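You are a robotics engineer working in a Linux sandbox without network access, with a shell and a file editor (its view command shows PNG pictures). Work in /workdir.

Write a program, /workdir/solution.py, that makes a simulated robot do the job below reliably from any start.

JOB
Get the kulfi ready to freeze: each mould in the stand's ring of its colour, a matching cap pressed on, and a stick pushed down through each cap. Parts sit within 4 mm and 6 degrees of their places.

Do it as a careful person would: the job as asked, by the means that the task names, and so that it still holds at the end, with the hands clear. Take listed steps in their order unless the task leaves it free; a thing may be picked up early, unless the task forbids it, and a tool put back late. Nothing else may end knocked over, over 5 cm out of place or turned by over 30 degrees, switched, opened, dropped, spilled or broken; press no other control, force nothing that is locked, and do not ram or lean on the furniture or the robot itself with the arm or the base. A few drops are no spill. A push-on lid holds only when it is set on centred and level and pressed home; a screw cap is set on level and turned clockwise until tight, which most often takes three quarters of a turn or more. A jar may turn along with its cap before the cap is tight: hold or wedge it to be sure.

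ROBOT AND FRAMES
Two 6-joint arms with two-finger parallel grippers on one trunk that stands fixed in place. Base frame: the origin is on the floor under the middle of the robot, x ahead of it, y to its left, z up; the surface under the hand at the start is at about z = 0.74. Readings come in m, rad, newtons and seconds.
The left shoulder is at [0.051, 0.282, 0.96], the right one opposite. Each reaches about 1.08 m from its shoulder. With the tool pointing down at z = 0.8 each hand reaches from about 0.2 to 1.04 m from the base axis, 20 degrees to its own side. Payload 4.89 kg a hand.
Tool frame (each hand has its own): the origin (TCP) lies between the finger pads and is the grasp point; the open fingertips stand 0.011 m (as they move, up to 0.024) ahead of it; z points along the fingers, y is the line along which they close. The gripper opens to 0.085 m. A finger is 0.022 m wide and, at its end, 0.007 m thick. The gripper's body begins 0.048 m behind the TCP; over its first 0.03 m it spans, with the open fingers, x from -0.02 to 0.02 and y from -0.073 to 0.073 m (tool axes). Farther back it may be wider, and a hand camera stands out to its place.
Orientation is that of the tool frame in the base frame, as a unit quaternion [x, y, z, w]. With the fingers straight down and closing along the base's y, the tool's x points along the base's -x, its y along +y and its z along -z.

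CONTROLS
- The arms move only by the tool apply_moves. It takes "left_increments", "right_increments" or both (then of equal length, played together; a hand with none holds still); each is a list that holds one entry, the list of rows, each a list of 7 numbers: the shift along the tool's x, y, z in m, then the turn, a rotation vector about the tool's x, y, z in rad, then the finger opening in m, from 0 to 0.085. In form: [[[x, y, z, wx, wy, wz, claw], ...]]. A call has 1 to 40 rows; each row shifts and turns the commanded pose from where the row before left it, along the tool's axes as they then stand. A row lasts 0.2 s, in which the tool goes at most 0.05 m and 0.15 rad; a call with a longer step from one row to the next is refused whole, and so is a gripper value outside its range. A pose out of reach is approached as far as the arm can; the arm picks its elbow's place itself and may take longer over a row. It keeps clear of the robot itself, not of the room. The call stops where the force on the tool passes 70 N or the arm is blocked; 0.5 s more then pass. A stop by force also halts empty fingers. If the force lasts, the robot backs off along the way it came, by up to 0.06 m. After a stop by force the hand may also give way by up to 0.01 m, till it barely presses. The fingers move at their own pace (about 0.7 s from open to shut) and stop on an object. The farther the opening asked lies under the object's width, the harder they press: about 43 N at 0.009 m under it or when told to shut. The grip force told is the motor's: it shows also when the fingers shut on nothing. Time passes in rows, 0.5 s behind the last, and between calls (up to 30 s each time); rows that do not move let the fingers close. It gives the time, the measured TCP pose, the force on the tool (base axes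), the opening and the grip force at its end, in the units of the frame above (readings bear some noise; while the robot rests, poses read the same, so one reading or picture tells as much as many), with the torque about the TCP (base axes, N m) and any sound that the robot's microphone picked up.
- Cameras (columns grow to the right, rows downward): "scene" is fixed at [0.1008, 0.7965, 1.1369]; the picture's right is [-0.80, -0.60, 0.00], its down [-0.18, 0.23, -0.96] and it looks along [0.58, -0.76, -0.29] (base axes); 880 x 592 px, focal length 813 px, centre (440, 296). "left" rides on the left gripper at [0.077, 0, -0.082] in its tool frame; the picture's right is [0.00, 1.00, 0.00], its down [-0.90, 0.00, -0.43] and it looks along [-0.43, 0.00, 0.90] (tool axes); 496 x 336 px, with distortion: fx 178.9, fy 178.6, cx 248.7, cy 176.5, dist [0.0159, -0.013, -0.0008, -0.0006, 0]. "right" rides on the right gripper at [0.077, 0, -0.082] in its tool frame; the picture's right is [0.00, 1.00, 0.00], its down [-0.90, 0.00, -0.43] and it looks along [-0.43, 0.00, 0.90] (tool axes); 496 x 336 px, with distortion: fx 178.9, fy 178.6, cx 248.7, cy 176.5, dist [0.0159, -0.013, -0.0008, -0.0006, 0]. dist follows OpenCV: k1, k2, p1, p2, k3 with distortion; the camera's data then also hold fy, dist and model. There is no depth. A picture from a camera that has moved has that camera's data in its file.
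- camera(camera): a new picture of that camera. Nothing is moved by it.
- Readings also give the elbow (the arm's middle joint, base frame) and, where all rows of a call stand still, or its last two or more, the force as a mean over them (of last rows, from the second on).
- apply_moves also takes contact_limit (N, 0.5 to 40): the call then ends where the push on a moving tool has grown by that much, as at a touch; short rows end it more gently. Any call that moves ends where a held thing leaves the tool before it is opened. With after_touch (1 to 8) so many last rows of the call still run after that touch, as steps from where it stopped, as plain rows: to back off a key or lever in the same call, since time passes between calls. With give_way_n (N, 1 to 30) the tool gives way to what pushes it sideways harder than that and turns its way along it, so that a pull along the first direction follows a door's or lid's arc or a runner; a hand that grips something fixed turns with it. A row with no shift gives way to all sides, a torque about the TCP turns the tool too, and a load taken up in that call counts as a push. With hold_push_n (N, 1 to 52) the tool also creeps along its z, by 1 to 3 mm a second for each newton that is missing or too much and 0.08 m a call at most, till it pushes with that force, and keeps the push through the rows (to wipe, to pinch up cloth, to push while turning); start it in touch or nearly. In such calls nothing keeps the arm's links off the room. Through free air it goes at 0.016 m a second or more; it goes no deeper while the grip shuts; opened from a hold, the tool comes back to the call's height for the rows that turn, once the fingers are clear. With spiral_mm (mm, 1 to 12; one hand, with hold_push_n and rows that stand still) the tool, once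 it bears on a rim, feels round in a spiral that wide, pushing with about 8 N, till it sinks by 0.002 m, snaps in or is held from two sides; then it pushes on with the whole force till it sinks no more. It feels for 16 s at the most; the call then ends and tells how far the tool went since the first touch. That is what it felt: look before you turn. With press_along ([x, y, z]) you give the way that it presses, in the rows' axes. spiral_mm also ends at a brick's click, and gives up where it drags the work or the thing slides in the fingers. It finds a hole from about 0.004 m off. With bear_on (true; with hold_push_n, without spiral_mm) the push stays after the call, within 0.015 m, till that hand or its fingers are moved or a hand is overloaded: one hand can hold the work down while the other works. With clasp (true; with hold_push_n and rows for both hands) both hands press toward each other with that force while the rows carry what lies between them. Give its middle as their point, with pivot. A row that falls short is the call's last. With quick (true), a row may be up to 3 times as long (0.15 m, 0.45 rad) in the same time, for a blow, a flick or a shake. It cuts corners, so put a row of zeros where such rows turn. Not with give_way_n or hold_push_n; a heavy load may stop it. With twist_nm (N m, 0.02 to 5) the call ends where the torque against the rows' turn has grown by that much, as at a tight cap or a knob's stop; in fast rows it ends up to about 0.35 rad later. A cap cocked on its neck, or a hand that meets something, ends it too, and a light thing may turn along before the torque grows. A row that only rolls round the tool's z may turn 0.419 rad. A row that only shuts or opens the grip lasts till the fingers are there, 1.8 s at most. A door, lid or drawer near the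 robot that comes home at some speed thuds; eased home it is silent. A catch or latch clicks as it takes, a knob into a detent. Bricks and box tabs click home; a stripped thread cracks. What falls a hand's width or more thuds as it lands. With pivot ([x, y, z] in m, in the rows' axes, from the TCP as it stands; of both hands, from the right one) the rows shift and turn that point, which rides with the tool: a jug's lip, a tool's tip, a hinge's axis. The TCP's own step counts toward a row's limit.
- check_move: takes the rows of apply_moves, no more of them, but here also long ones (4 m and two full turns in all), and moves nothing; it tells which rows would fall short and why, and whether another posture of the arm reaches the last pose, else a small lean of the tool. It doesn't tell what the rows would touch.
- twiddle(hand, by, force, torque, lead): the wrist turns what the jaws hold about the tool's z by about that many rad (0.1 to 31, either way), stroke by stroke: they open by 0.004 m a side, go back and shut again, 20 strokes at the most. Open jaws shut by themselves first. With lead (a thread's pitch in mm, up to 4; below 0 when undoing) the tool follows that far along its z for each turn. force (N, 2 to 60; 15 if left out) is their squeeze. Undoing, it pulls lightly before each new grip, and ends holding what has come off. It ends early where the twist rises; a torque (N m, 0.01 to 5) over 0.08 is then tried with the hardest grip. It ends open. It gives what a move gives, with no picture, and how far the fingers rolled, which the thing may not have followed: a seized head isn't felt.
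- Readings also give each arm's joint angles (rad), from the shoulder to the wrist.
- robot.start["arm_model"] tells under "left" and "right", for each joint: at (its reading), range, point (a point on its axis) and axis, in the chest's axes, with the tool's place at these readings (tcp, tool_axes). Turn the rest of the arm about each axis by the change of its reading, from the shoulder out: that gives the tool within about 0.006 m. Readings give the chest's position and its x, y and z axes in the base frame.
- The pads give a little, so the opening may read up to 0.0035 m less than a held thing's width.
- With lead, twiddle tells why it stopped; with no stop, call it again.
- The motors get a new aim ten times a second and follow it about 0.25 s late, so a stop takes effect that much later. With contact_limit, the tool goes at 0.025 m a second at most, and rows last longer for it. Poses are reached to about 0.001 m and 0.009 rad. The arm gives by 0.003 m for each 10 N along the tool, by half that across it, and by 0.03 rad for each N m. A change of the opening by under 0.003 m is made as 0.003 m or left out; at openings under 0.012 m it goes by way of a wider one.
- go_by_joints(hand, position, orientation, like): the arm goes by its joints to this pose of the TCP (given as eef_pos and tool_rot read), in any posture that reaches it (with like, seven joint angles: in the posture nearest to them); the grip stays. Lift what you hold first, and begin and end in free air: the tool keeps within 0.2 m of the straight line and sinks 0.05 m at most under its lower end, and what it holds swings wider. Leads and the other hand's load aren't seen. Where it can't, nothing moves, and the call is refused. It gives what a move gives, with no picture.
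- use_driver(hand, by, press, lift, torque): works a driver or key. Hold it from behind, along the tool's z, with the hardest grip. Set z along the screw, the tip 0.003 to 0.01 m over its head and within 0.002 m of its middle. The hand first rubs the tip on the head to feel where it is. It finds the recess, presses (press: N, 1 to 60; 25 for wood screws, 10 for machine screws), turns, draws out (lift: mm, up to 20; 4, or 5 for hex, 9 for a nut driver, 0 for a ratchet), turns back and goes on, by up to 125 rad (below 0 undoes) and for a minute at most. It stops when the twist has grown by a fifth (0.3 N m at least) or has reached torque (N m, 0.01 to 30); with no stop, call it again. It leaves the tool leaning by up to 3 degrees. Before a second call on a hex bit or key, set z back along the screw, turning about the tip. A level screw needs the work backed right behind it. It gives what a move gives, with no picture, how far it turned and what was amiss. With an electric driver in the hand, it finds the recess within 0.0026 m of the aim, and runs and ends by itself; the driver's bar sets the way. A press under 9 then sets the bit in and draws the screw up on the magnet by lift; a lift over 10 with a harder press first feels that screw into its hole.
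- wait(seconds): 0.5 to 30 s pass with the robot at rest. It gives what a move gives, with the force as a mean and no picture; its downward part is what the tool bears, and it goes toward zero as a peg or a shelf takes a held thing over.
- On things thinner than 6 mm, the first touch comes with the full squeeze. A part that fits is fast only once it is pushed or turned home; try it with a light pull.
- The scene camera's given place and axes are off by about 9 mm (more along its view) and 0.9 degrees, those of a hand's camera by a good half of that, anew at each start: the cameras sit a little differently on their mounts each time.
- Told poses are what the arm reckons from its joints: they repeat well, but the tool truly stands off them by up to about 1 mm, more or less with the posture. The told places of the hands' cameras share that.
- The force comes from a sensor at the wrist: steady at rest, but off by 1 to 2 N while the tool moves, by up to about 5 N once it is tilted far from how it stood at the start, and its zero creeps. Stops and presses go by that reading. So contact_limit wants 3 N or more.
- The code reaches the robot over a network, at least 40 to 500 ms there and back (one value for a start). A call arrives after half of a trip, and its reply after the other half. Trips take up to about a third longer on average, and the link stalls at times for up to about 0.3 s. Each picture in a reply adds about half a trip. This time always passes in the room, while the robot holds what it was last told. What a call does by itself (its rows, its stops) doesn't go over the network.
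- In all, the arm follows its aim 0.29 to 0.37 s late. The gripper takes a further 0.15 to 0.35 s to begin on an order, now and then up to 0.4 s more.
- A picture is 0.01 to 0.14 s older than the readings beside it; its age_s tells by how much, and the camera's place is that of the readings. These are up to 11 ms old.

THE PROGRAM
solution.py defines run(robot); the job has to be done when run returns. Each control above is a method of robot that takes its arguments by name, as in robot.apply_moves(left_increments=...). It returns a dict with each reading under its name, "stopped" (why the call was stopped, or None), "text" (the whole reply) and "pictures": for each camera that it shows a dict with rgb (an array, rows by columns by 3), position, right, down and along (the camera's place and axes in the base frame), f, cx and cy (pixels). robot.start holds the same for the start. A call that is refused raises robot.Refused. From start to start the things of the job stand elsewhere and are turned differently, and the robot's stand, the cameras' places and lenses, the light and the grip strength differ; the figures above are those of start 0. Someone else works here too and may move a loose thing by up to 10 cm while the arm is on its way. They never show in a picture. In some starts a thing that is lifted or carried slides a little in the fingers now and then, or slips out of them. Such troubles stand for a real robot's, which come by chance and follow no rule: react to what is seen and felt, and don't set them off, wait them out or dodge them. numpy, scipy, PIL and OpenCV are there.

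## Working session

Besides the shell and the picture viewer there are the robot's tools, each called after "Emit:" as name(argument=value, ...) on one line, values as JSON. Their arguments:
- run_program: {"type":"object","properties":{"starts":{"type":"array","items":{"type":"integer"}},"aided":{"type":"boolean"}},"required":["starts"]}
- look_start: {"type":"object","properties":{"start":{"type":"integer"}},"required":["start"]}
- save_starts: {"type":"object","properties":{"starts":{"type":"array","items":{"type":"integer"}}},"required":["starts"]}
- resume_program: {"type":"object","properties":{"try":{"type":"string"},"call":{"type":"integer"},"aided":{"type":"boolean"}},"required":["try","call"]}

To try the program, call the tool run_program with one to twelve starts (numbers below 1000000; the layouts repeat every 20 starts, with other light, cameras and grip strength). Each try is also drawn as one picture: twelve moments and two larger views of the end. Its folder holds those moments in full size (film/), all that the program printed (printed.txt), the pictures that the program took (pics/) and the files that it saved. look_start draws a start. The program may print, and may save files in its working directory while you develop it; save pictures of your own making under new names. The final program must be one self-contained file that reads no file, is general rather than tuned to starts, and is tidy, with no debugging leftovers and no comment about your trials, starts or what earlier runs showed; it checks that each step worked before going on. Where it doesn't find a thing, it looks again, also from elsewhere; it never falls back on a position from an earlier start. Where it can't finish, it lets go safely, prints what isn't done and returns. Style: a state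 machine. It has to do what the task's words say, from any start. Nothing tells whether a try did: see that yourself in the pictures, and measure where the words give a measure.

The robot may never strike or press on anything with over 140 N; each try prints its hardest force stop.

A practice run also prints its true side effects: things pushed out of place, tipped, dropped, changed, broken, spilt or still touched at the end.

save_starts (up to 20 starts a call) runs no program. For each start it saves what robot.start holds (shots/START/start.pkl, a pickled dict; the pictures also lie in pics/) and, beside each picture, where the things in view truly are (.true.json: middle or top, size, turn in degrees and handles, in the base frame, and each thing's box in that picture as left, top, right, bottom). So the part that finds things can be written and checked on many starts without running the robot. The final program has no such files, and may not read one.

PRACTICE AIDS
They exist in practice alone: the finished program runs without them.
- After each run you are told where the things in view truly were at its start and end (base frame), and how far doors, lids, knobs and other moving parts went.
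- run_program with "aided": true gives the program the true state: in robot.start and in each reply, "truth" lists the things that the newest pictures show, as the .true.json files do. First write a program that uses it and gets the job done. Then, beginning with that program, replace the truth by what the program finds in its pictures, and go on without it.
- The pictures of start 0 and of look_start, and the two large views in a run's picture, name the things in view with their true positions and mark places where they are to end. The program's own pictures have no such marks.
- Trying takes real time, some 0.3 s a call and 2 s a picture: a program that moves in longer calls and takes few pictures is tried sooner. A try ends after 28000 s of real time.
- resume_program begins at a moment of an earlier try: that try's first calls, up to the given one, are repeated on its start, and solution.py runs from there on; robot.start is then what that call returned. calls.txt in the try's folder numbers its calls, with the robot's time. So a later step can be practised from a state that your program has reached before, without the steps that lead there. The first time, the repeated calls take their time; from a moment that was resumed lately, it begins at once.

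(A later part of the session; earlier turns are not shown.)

View /tmp/sc0.png

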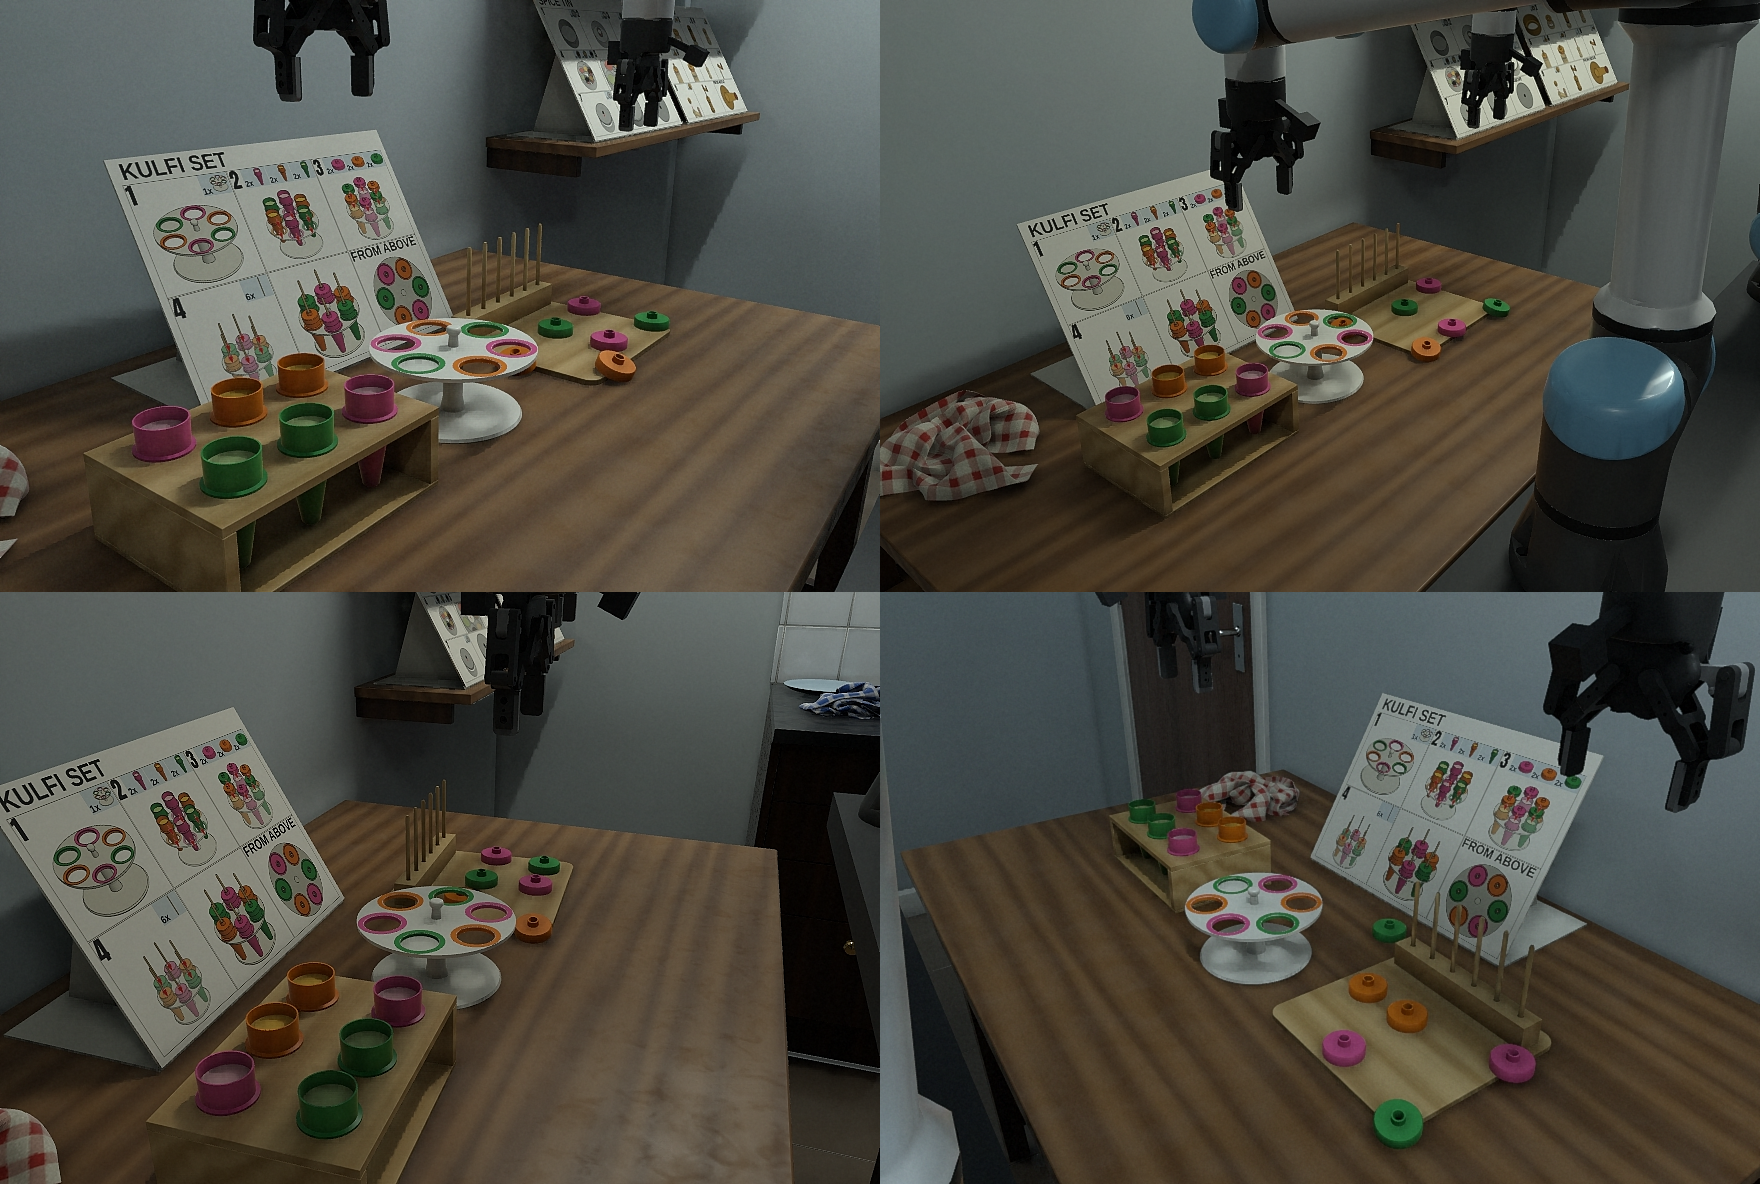

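View /tmp/sc4.png

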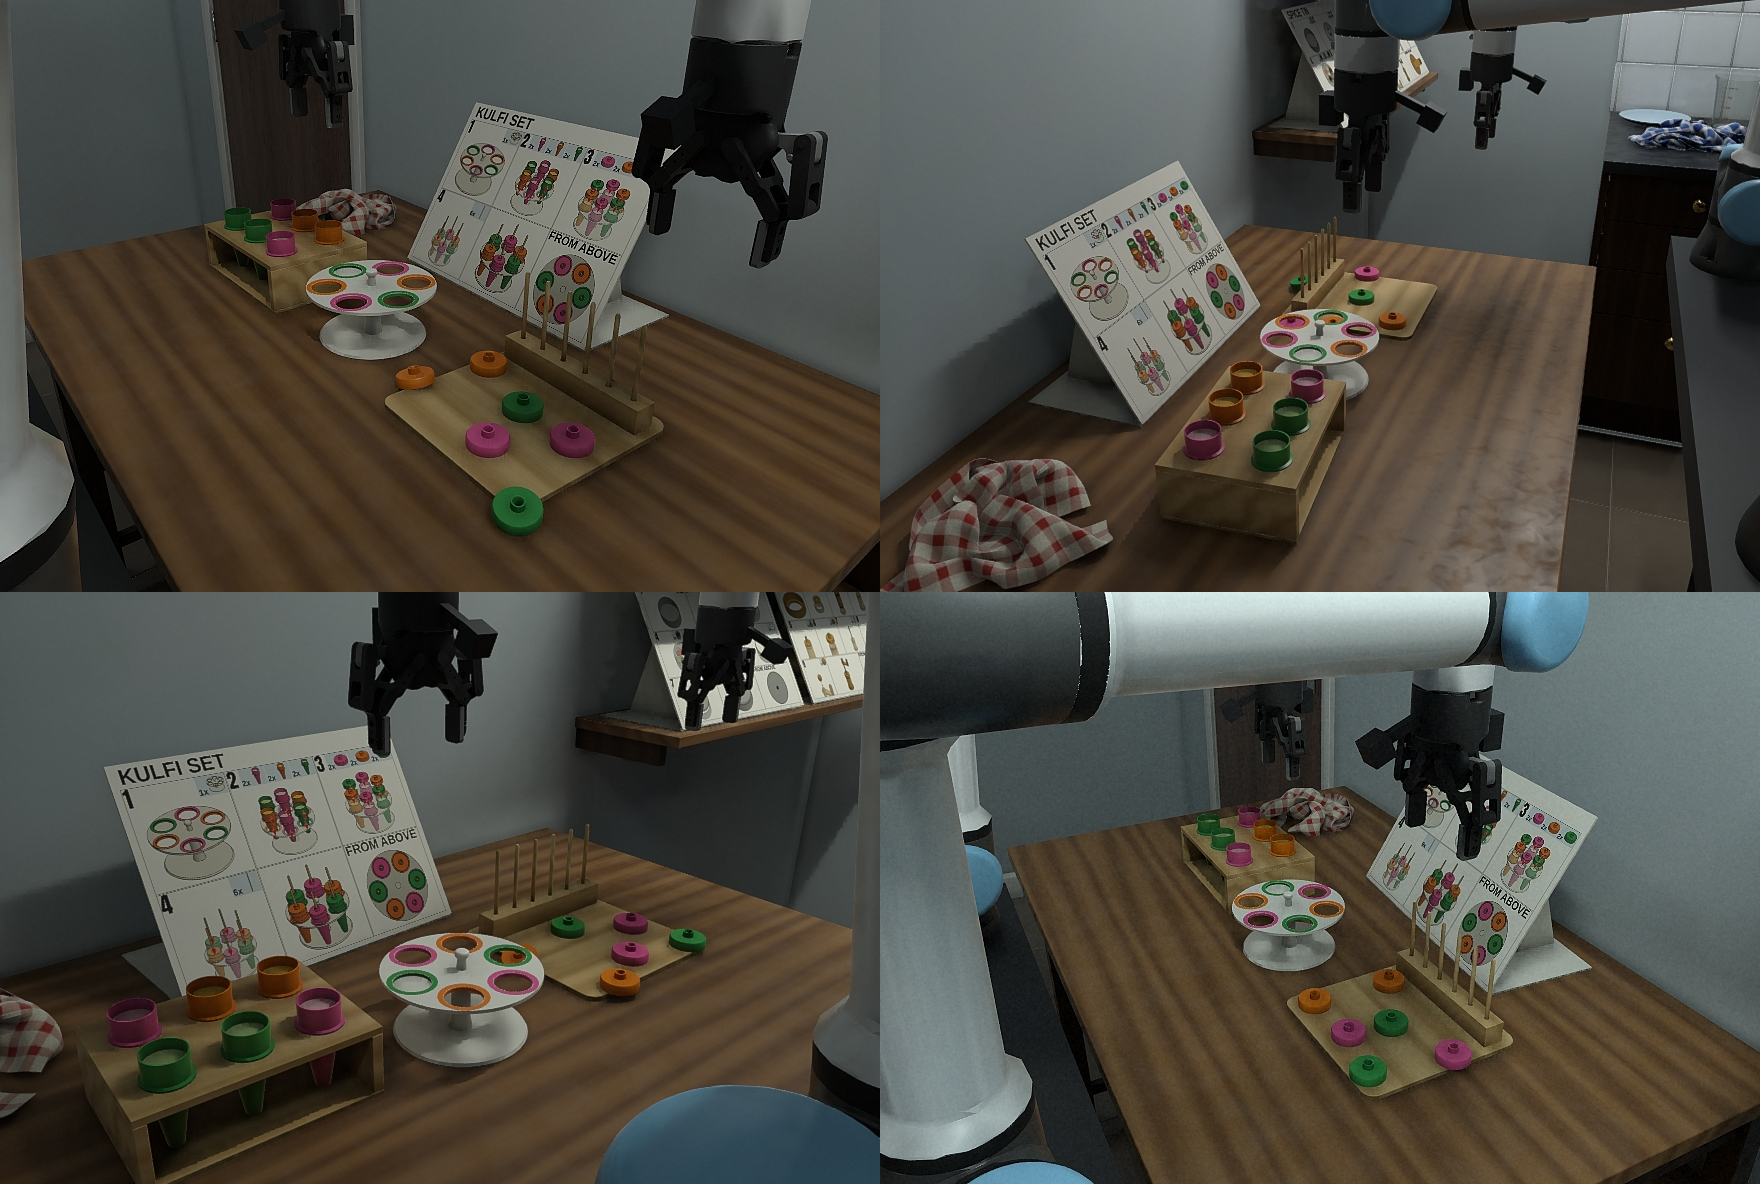

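Emit:
look_start(start=5)

```text
clock: 0.0
left_eef_pos: [0.5937, 0.2509, 1.082]
left_tool_rot: [0.0, 1.0, 0.0, 0.0]
left_contact_force: [0.0, 0.0, 0.0]
left_wrist_torque: [0.0, 0.0, 0.0]
left_grip_width: 0.0853
left_finger_force: 0.1
left_joint angles: [0.065, 0.131, 0.0, 1.587, 1.717, 1.571, 0.065]
left_elbow: [0.1153, 0.4088, 1.3809]
right_eef_pos: [0.5265, -0.3063, 1.0319]
right_tool_rot: [0.0, 1.0, 0.0, 0.0]
right_contact_force: [0.0, 0.0, 0.0]
right_wrist_torque: [0.0, 0.0, 0.0]
right_grip_width: 0.0853
right_finger_force: 0.1
right_joint angles: [-0.044, -0.035, 0.0, 1.892, 1.857, 1.571, -0.044]
right_elbow: [0.0451, -0.4118, 1.3851]
chest position: [-0.0001, -0.0, 0.9601]
chest axes: [[1.0, 0.0, 0.0], [0.0, 1.0, 0.0], [0.0, 0.0, 1.0]]
pictures: runs/002_start5/pics/000_scene.png, runs/002_start5/pics/000_right.png, runs/002_start5/pics/000_left.png
```

View /tmp/sc8.png

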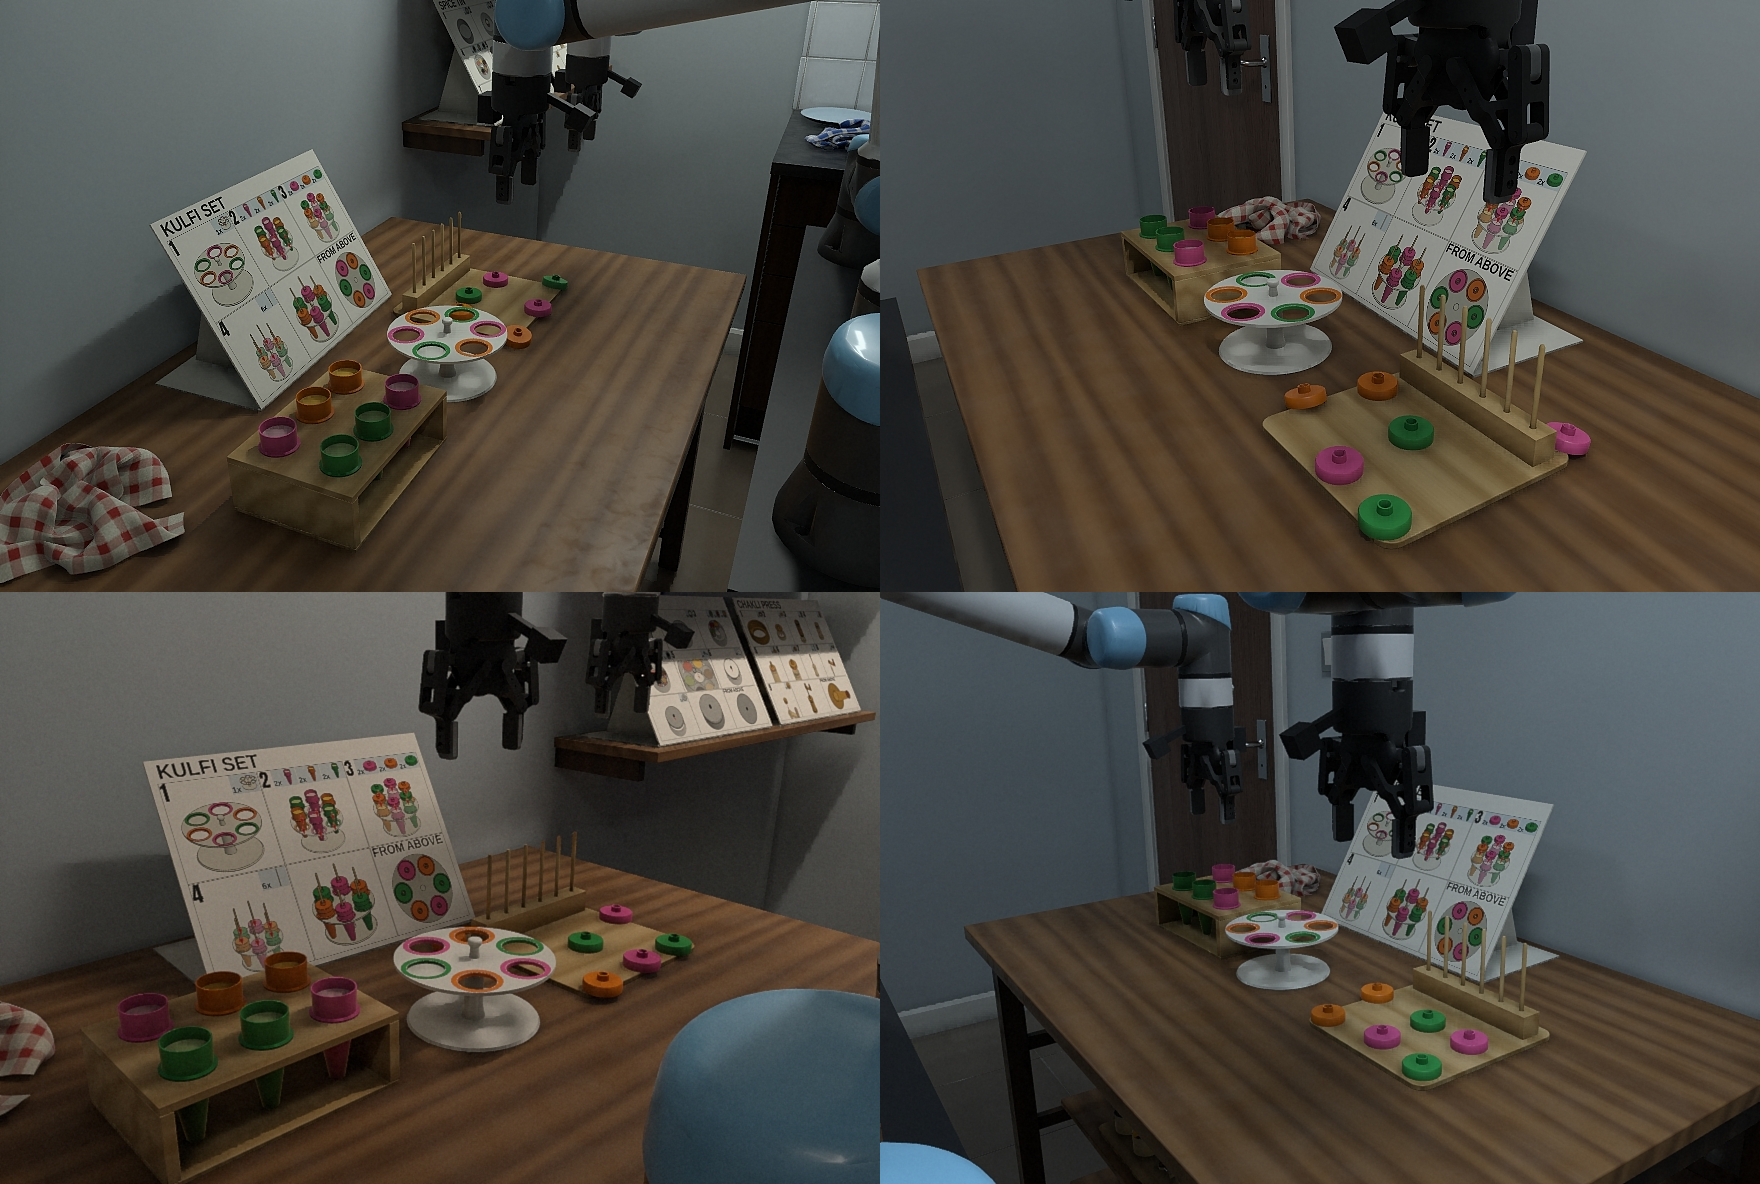

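View /tmp/sc12.png

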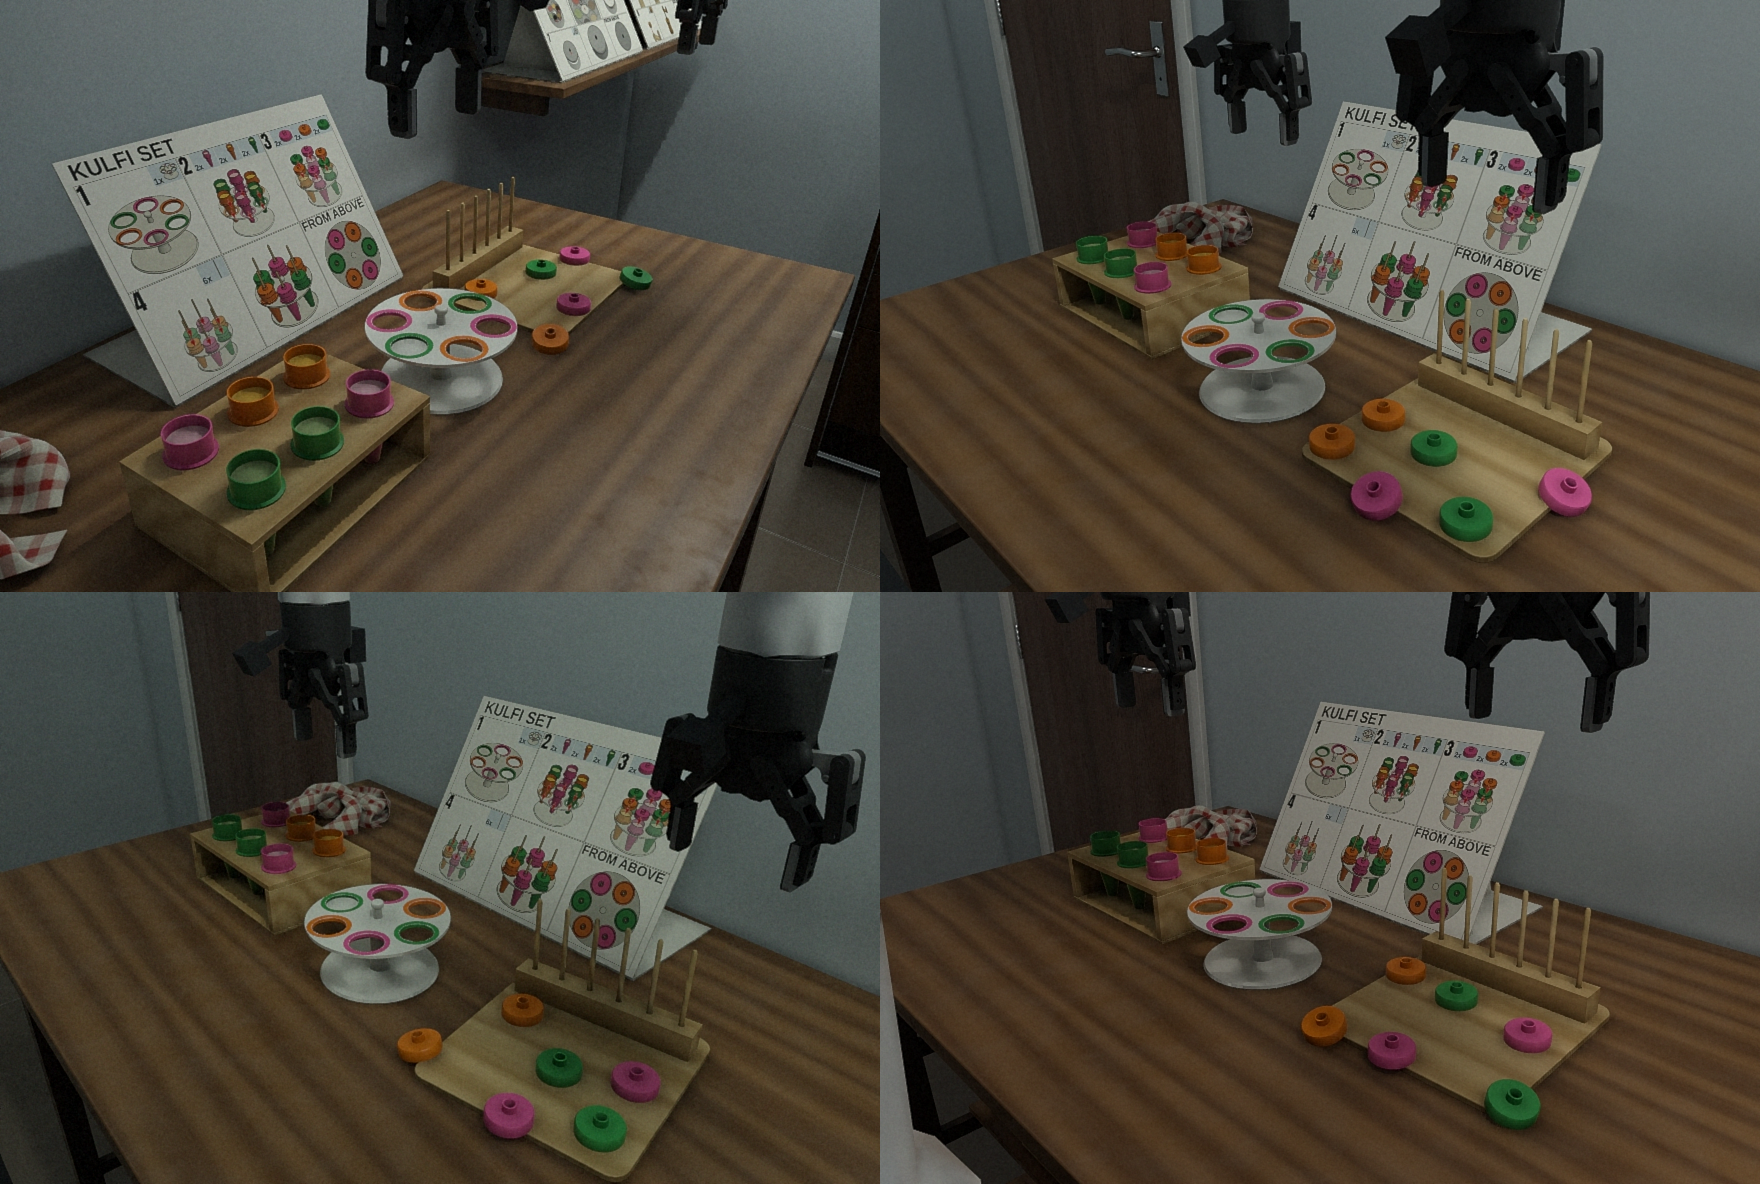

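View /tmp/sc16.png

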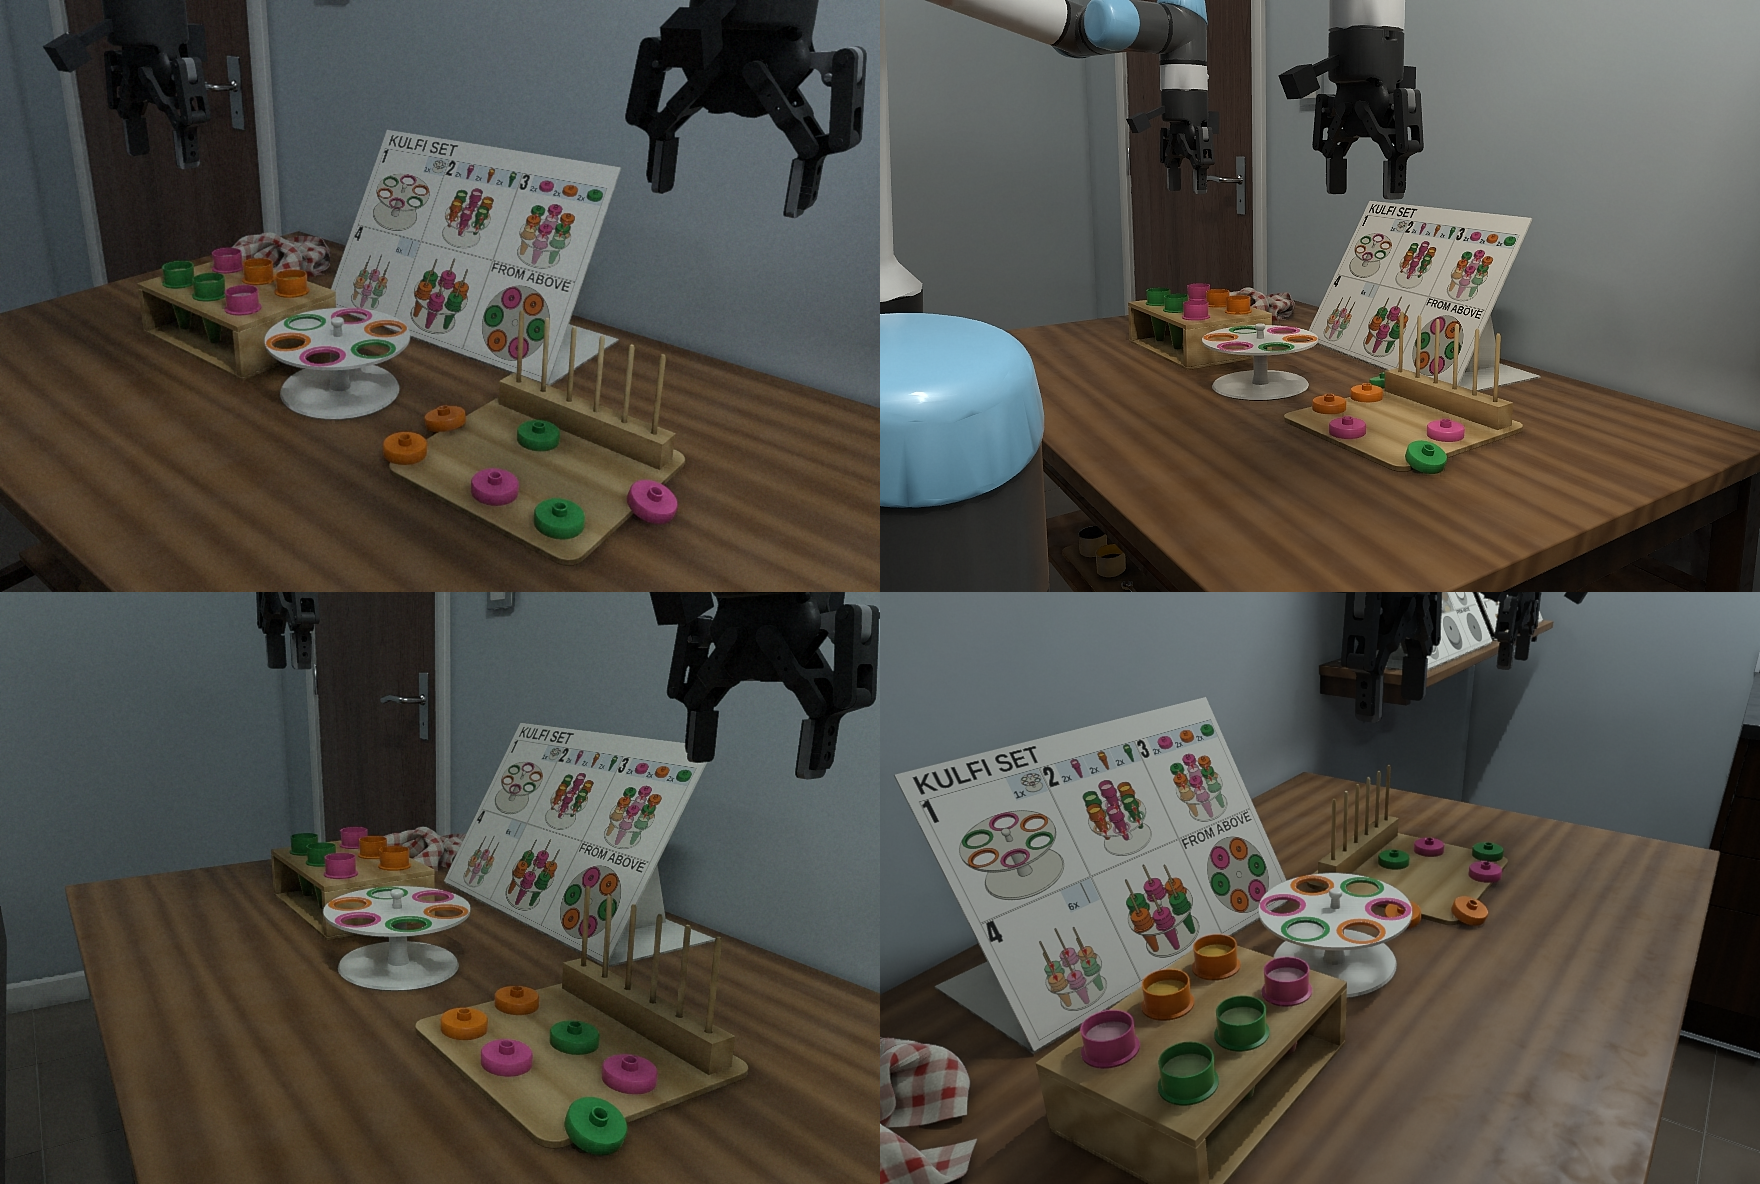

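```bash
cd /workdir && cat > lib0.py <<'E'
import numpy as np, time, pickle
from scipy.spatial.transform import Rotation as Rot
DOWN = Rot.from_quat([0,1,0,0])
def ori(yaw=0., pitch=0.):
    return Rot.from_euler('z',yaw)*Rot.from_euler('y',pitch)*DOWN
class R:
    def __init__(s, robot):
        s.r=robot; s.last=dict(robot.start); s.log=[]
        s.claw={h:min(0.085,s.last[h+'_grip_width']) for h in('left','right')}
    def pose(s,h): return np.array(s.last[h+'_eef_pos']), Rot.from_quat(s.last[h+'_tool_rot'])
    def rows(s,h,p,R,claw,step,astep=0.14,n=None):
        p0,R0=s.pose(h); p=np.array(p,float)
        rv=(R0.inv()*R).as_rotvec()
        n=n or max(1,int(np.ceil(max(np.linalg.norm(p-p0)/step,np.linalg.norm(rv)/astep))))
        out=[]
        for i in range(n):
            Ri=R0*Rot.from_rotvec(rv*i/n)
            out.append([*map(float,Ri.inv().apply((p-p0)/n)),*map(float,rv/n),claw])
        return out
    def call(s,name,**k):
        t=time.time(); r=getattr(s.r,name)(**k); s.last.update(r); 
        s.dt=time.time()-t
        return r
    def go(s,h,p,R=None,claw=None,step=0.04,hold=0,**k):
        if R is None: R=s.pose(h)[1]
        if claw is not None: s.claw[h]=claw
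        rows=s.rows(h,p,R,s.claw[h],step)+[[0,0,0,0,0,0,s.claw[h]]]*hold
        r=s.call('apply_moves',**{h+'_increments':[rows]},**k)
        s.say(h,r,'go',np.round(p,4))
        return r
    def say(s,h,r,*a):
        print(*a,'| t',r.get('clock'),'p',r[h+'_eef_pos'],'q',r[h+'_tool_rot'],'F',r[h+'_contact_force'],'T',r[h+'_wrist_torque'],'w',r[h+'_grip_width'],r[h+'_finger_force'],'stop',r['stopped'],list(r.get('pictures',{})),'dt %.1f'%s.dt)
    def snap(s,cam,tag=''):
        r=s.call('camera',camera=cam)
        s.log.append(dict(tag=tag,cam=cam,pic=dict(r['pictures'][cam]),state={k:v for k,v in s.last.items() if k not in('pictures',)}))
        return r
    def save(s,n='log.pkl'): pickle.dump(s.log,open(n,'wb'))
E
cat lib0.py > solution.py; cat >> solution.py <<'E'
def run(robot):
    b=R(robot)
    print(robot.start.keys())
    r=b.go('left',[0.60,0.134,0.92],ori(0))
    print(r['text']); print(r.keys())
    r=b.snap('left'); print(r['text'], r.keys(), b.dt)
    b.go('right',[0.60,-0.14,0.92],ori(0)); b.snap('right')
    b.go('left',[0.60,0.134,0.875],ori(0)); b.snap('left')
    b.go('left',[0.58,0.134,0.90],ori(0.9)); b.snap('left')
    b.go('left',[0.58,0.134,0.90],ori(-0.9)); b.snap('left')
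    b.go('left',[0.60,0.385,0.90],ori(0)); b.snap('left')
    b.go('left',[0.542,0.385,0.875],ori(0)); b.snap('left')
    b.go('right',[0.527,-0.14,0.82],ori(0)); b.snap('right')
    b.go('right',[0.527,-0.14,0.785],ori(0)); b.snap('right')
    b.go('right',[0.60,-0.14,0.90],ori(0)); 
    b.go('right',[0.69,-0.14,0.90],ori(0)); b.snap('right')
    b.go('right',[0.69,-0.122,0.89],ori(0),claw=0.03,hold=3); b.snap('right')
    b.snap('scene')
    b.save()
E
```

```text
(no output)
```

Emit:
run_program(starts=[0], aided=true)

```text
start 0: the program ran to its end; ended at 25 s after 24 calls; force stops 0; side effects: none; picture: runs/003_start0/film.png
truly, at the start (base frame, m): round kulfi stand middle [0.58, 0.134, 0.79], turned -89.0 degrees; green kulfi mould middle [0.542, 0.46, 0.795], turned -90.0 degrees; kulfi stick middle [0.69, -0.05, 0.81], turned -90.0 degrees; orange kulfi mould middle [0.627, 0.385, 0.795], turned -90.0 degrees; kulfi stick middle [0.69, -0.086, 0.81], turned -90.0 degrees; pink kulfi mould middle [0.542, 0.31, 0.795], turned -90.0 degrees; kulfi stick middle [0.69, -0.122, 0.81], turned -90.0 degrees; green kulfi mould middle [0.542, 0.385, 0.795], turned -90.0 degrees; kulfi stick middle [0.69, -0.158, 0.81], turned -90.0 degrees; orange kulfi mould middle [0.627, 0.31, 0.795], turned -90.0 degrees; kulfi stick middle [0.69, -0.194, 0.81], turned -90.0 degrees; pink kulfi mould middle [0.627, 0.46, 0.795], turned -90.0 degrees; kulfi stick middle [0.69, -0.23, 0.81], turned -90.0 degrees; green kulfi cap middle [0.514, -0.248, 0.758], turned 156.0 degrees; orange kulfi cap middle [0.589, -0.01, 0.756], turned 72.0 degrees; pink kulfi cap middle [0.527, -0.14, 0.758], turned 90.0 degrees
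truly, at the end (base frame, m): round kulfi stand middle [0.661, 0.111, 0.79], turned -88.0 degrees; green kulfi mould middle [0.542, 0.46, 0.795], turned -90.0 degrees; kulfi stick middle [0.69, -0.05, 0.81], turned -90.0 degrees; orange kulfi mould middle [0.627, 0.385, 0.795], turned -90.0 degrees; kulfi stick middle [0.69, -0.086, 0.81], turned -90.0 degrees; pink kulfi mould middle [0.542, 0.31, 0.795], turned -90.0 degrees; kulfi stick middle [0.69, -0.122, 0.81], turned -90.0 degrees; green kulfi mould middle [0.542, 0.385, 0.795], turned -90.0 degrees; kulfi stick middle [0.69, -0.16, 0.811], turned -91.0 degrees; orange kulfi mould middle [0.627, 0.31, 0.795], turned -90.0 degrees; kulfi stick middle [0.69, -0.194, 0.81], turned -90.0 degrees; pink kulfi mould middle [0.627, 0.46, 0.795], turned -90.0 degrees; kulfi stick middle [0.69, -0.23, 0.81], turned -90.0 degrees; green kulfi cap middle [0.514, -0.248, 0.758], turned 156.0 degrees; orange kulfi cap middle [0.589, -0.01, 0.756], turned 72.0 degrees; pink kulfi cap middle [0.527, -0.14, 0.758], turned 90.0 degrees
elbow: [0.1432, -0.4331, 1.377]
left joints allow a turn about the tool's z of: [3.316, -2.793]
chest position: [-0.0, -0.0001, 0.9601]
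chest axes: [[1.0, 0.0, 0.0], [0.0, 1.0, 0.0], [0.0, 0.0, 1.0]]
dict_keys(['stopped', 'text', 'clock', 'left_eef_pos', 'left_tool_rot', 'left_contact_force', 'left_wrist_torque', 'left_grip_width', 'left_finger_force', 'left_joint angles', 'left_elbow', 'right_eef_pos', 'right_tool_rot', 'right_contact_force', 'right_wrist_torque', 'right_grip_width', 'right_finger_force', 'right_joint angles', 'right_elbow', "left joints allow a turn about the tool's z of", 'chest position', 'chest axes', 'truth', 'pictures'])
taken dict_keys(['stopped', 'text', 'taken', 'truth', 'pictures']) 0.6447837352752686
go [ 0.6  -0.14  0.92] | t 5.3 p [0.6001, -0.1407, 0.9197] q [0.0, 1.0, 0.0, 0.0] F [-0.2, 0.3, 0.2] T [-0.05, -0.04, 0.01] w 0.0852 0.0 stop None [] dt 2.7
go [0.6   0.134 0.875] | t 6.6 p [0.6002, 0.1341, 0.8748] q [0.0, 1.0, 0.0, 0.0] F [-0.3, 0.4, 0.2] T [-0.07, -0.02, 0.01] w 0.0852 0.0 stop None [] dt 1.4
go [0.58  0.134 0.9  ] | t 8.9 p [0.5799, 0.1342, 0.9001] q [-0.436, 0.9, 0.0, 0.002] F [0.6, 0.3, -0.2] T [-0.04, 0.1, 0.0] w 0.0852 0.1 stop None [] dt 1.6
go [0.58  0.134 0.9  ] | t 12.4 p [0.5798, 0.1342, 0.9001] q [0.437, 0.9, 0.0, -0.003] F [0.2, 0.4, 0.1] T [-0.05, 0.03, 0.0] w 0.0852 0.0 stop None [] dt 2.5
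go [0.6   0.385 0.9  ] | t 14.7 p [0.5992, 0.3851, 0.8992] q [-0.003, 1.0, -0.002, 0.002] F [-0.2, 0.1, 0.0] T [-0.01, -0.03, 0.0] w 0.0852 0.0 stop None [] dt 1.7
go [0.542 0.385 0.875] | t 16.1 p [0.5414, 0.3848, 0.8747] q [0.004, 1.0, 0.0, -0.001] F [0.3, 0.5, -0.2] T [-0.07, 0.04, 0.02] w 0.0852 0.1 stop None [] dt 1.0
go [ 0.527 -0.14   0.82 ] | t 18.7 p [0.5275, -0.1392, 0.8202] q [0.0, 1.0, 0.0, 0.0] F [-0.3, 0.1, 0.2] T [-0.03, -0.05, 0.0] w 0.0852 0.1 stop None [] dt 1.7
go [ 0.527 -0.14   0.785] | t 19.8 p [0.527, -0.1404, 0.7848] q [0.0, 1.0, 0.0, -0.001] F [0.1, -0.7, 0.8] T [0.08, 0.0, 0.0] w 0.0852 0.1 stop None [] dt 0.8
go [ 0.6  -0.14  0.9 ] | t 21.5 p [0.5991, -0.14, 0.9003] q [0.0, 1.0, 0.0, -0.001] F [-0.5, -0.3, -0.3] T [0.03, -0.08, 0.0] w 0.0852 0.0 stop None [] dt 1.2
go [ 0.69 -0.14  0.9 ] | t 22.9 p [0.691, -0.1397, 0.9006] q [0.0, 1.0, 0.0, -0.002] F [-0.6, -0.2, 0.0] T [0.02, -0.08, -0.01] w 0.0852 0.1 stop None [] dt 1.0
go [ 0.69  -0.122  0.89 ] | t 24.6 p [0.6898, -0.1214, 0.8894] q [0.0, 1.0, -0.001, 0.004] F [-0.1, -0.5, 0.3] T [0.06, -0.01, -0.01] w 0.0296 0.0 stop None [] dt 1.9
```

```bash
cd /workdir && ls -R runs/003_start0 | head -70; cat runs/003_start0/printed.txt | head -30; cat runs/003_start0/calls.txt | head; cat > mont.py <<'E'
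import sys,cv2,numpy as np
def mont(ims,cols,out,scale=1):
    ims=[cv2.resize(i,None,fx=scale,fy=scale,interpolation=cv2.INTER_CUBIC) for i in ims]
    h=max(i.shape[0] for i in ims); w=max(i.shape[1] for i in ims)
    rows=(len(ims)+cols-1)//cols
    M=np.zeros((rows*h,cols*w,3),np.uint8)
    for k,i in enumerate(ims): M[k//cols*h:k//cols*h+i.shape[0],k%cols*w:k%cols*w+i.shape[1]]=i
    cv2.imwrite(out,M)
if __name__=='__main__':
    out,cols,sc=sys.argv[1],int(sys.argv[2]),float(sys.argv[3])
    ims=[]
    for f in sys.argv[4:]:
        i=cv2.imread(f); cv2.putText(i,f.split('/')[-1][:-4],(4,14),0,0.45,(0,255,255),1); ims.append(i)
    mont(ims,cols,out,sc)
E
python3 mont.py /tmp/m.png 3 1.3 $(ls runs/003_start0/pics/*{left,right}.png | grep -v /000_)
```

```text
runs/003_start0:
calls.txt
film
film.png
log.pkl
pics
printed.txt
solution.py

runs/003_start0/film:
00_0s.png
01_5s.png
02_5s.png
03_12s.png
04_12s.png
05_19s.png
06_19s.png
07_25s.png
08_25s.png
09_25s.png
10_25s.png
11_25s.png

runs/003_start0/pics:
000_left.json
000_left.png
000_right.json
000_right.png
000_scene.json
000_scene.png
002_left.json
002_left.png
005_right.json
005_right.png
007_left.json
007_left.png
009_left.json
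009_left.png
012_left.json
012_left.png
014_left.json
014_left.png
016_left.json
016_left.png
019_right.json
019_right.png
021_right.json
021_right.png
024_right.json
024_right.png
027_right.json
027_right.png
028_scene.json
028_scene.png
dict_keys(['stopped', 'text', 'clock', 'left_eef_pos', 'left_tool_rot', 'left_contact_force', 'left_wrist_torque', 'left_grip_width', 'left_finger_force', 'left_joint angles', 'left_elbow', 'right_eef_pos', 'right_tool_rot', 'right_contact_force', 'right_wrist_torque', 'right_grip_width', 'right_finger_force', 'right_joint angles', 'right_elbow', 'chest position', 'chest axes', 'truth', 'pictures', 'arm_model'])
go [0.6   0.134 0.92 ] | t 1.9 p [0.5994, 0.1339, 0.9199] q [0.0, 1.0, 0.001, 0.0] F [0.1, 0.3, 0.0] T [-0.05, 0.02, 0.0] w 0.0852 0.1 stop None [] dt 1.7
clock: 1.9
left_eef_pos: [0.5994, 0.1339, 0.9199]
left_tool_rot: [0.0, 1.0, 0.001, 0.0]
left_contact_force: [0.1, 0.3, 0.0]
left_wrist_torque: [-0.05, 0.02, 0.0]
left_grip_width: 0.0852
left_finger_force: 0.1
left_joint angles: [0.267, 0.374, 0.0, 1.714, 2.087, 1.573, 0.267]
left_elbow: [0.2082, 0.3719, 1.3561]
right_eef_pos: [0.6313, -0.4198, 1.011]
right_tool_rot: [0.0, 1.0, 0.0, 0.0]
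right_contact_force: [-0.1, -0.3, 0.4]
right_wrist_torque: [0.04, -0.03, 0.01]
right_grip_width: 0.0852
right_finger_force: 0.1
right_joint angles: [-0.236, 0.197, 0.0, 1.695, 1.892, 1.571, -0.236]
right_elbow: [0.1432, -0.4331, 1.377]
left joints allow a turn about the tool's z of: [3.316, -2.793]
chest position: [-0.0, -0.0001, 0.9601]
chest axes: [[1.0, 0.0, 0.0], [0.0, 1.0, 0.0], [0.0, 0.0, 1.0]]
dict_keys(['stopped', 'text', 'clock', 'left_eef_pos', 'left_tool_rot', 'left_contact_force', 'left_wrist_torque', 'left_grip_width', 'left_finger_force', 'left_joint angles', 'left_elbow', 'right_eef_pos', 'right_tool_rot', 'right_contact_force', 'right_wrist_torque', 'right_grip_width', 'right_finger_force', 'right_joint angles', 'right_elbow', "left joints allow a turn about the tool's z of", 'chest position', 'chest axes', 'truth', 'pictures'])
taken dict_keys(['stopped', 'text', 'taken', 'truth', 'pictures']) 0.6447837352752686
go [ 0.6  -0.14  0.92] | t 5.3 p [0.6001, -0.1407, 0.9197] q [0.0, 1.0, 0.0, 0.0] F [-0.2, 0.3, 0.2] T [-0.05, -0.04, 0.01] w 0.0852 0.0 stop None [] dt 2.7
go [0.6   0.134 0.875] | t 6.6 p [0.6002, 0.1341, 0.8748] q [0.0, 1.0, 0.0, 0.0] F [-0.3, 0.4, 0.2] T [-0.07, -0.02, 0.01] w 0.0852 0.0 stop None [] dt 1.4
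go [0.58  0.134 0.9  ] | t 8.9 p [0.5799, 0.1342, 0.9001] q [-0.436, 0.9, 0.0, 0.002] F [0.6, 0.3, -0.2] T [-0.04, 0.1, 0.0] w 0.0852 0.1 stop None [] dt 1.6
go [0.58  0.134 0.9  ] | t 12.4 p [0.5798, 0.1342, 0.9001] q [0.437, 0.9, 0.0, -0.003] F [0.2, 0.4, 0.1] T [-0.05, 0.03, 0.0] w 0.0852 0.0 stop None [] dt 2.5
go [0.6   0.385 0.9  ] | t 14.7 p [0.5992, 0.3851, 0.8992] q [-0.003, 1.0, -0.002, 0.002] F [-0.2, 0.1, 0.0] T [-0.01, -0.03, 0.0] w 0.0852 0.0 stop None [] dt 1.7
go [0.542 0.385 0.875] | t 16.1 p [0.5414, 0.3848, 0.8747] q [0.004, 1.0, 0.0, -0.001] F [0.3, 0.5, -0.2] T [-0.07, 0.04, 0.02] w 0.0852 0.1 stop None [] dt 1.0
1 1.9 s apply_moves
2 2.0 s camera
3 5.3 s apply_moves
4 5.4 s camera
5 6.6 s apply_moves
6 6.7 s camera
7 8.9 s apply_moves
8 9.0 s camera
9 12.4 s apply_moves
10 12.6 s camera
```

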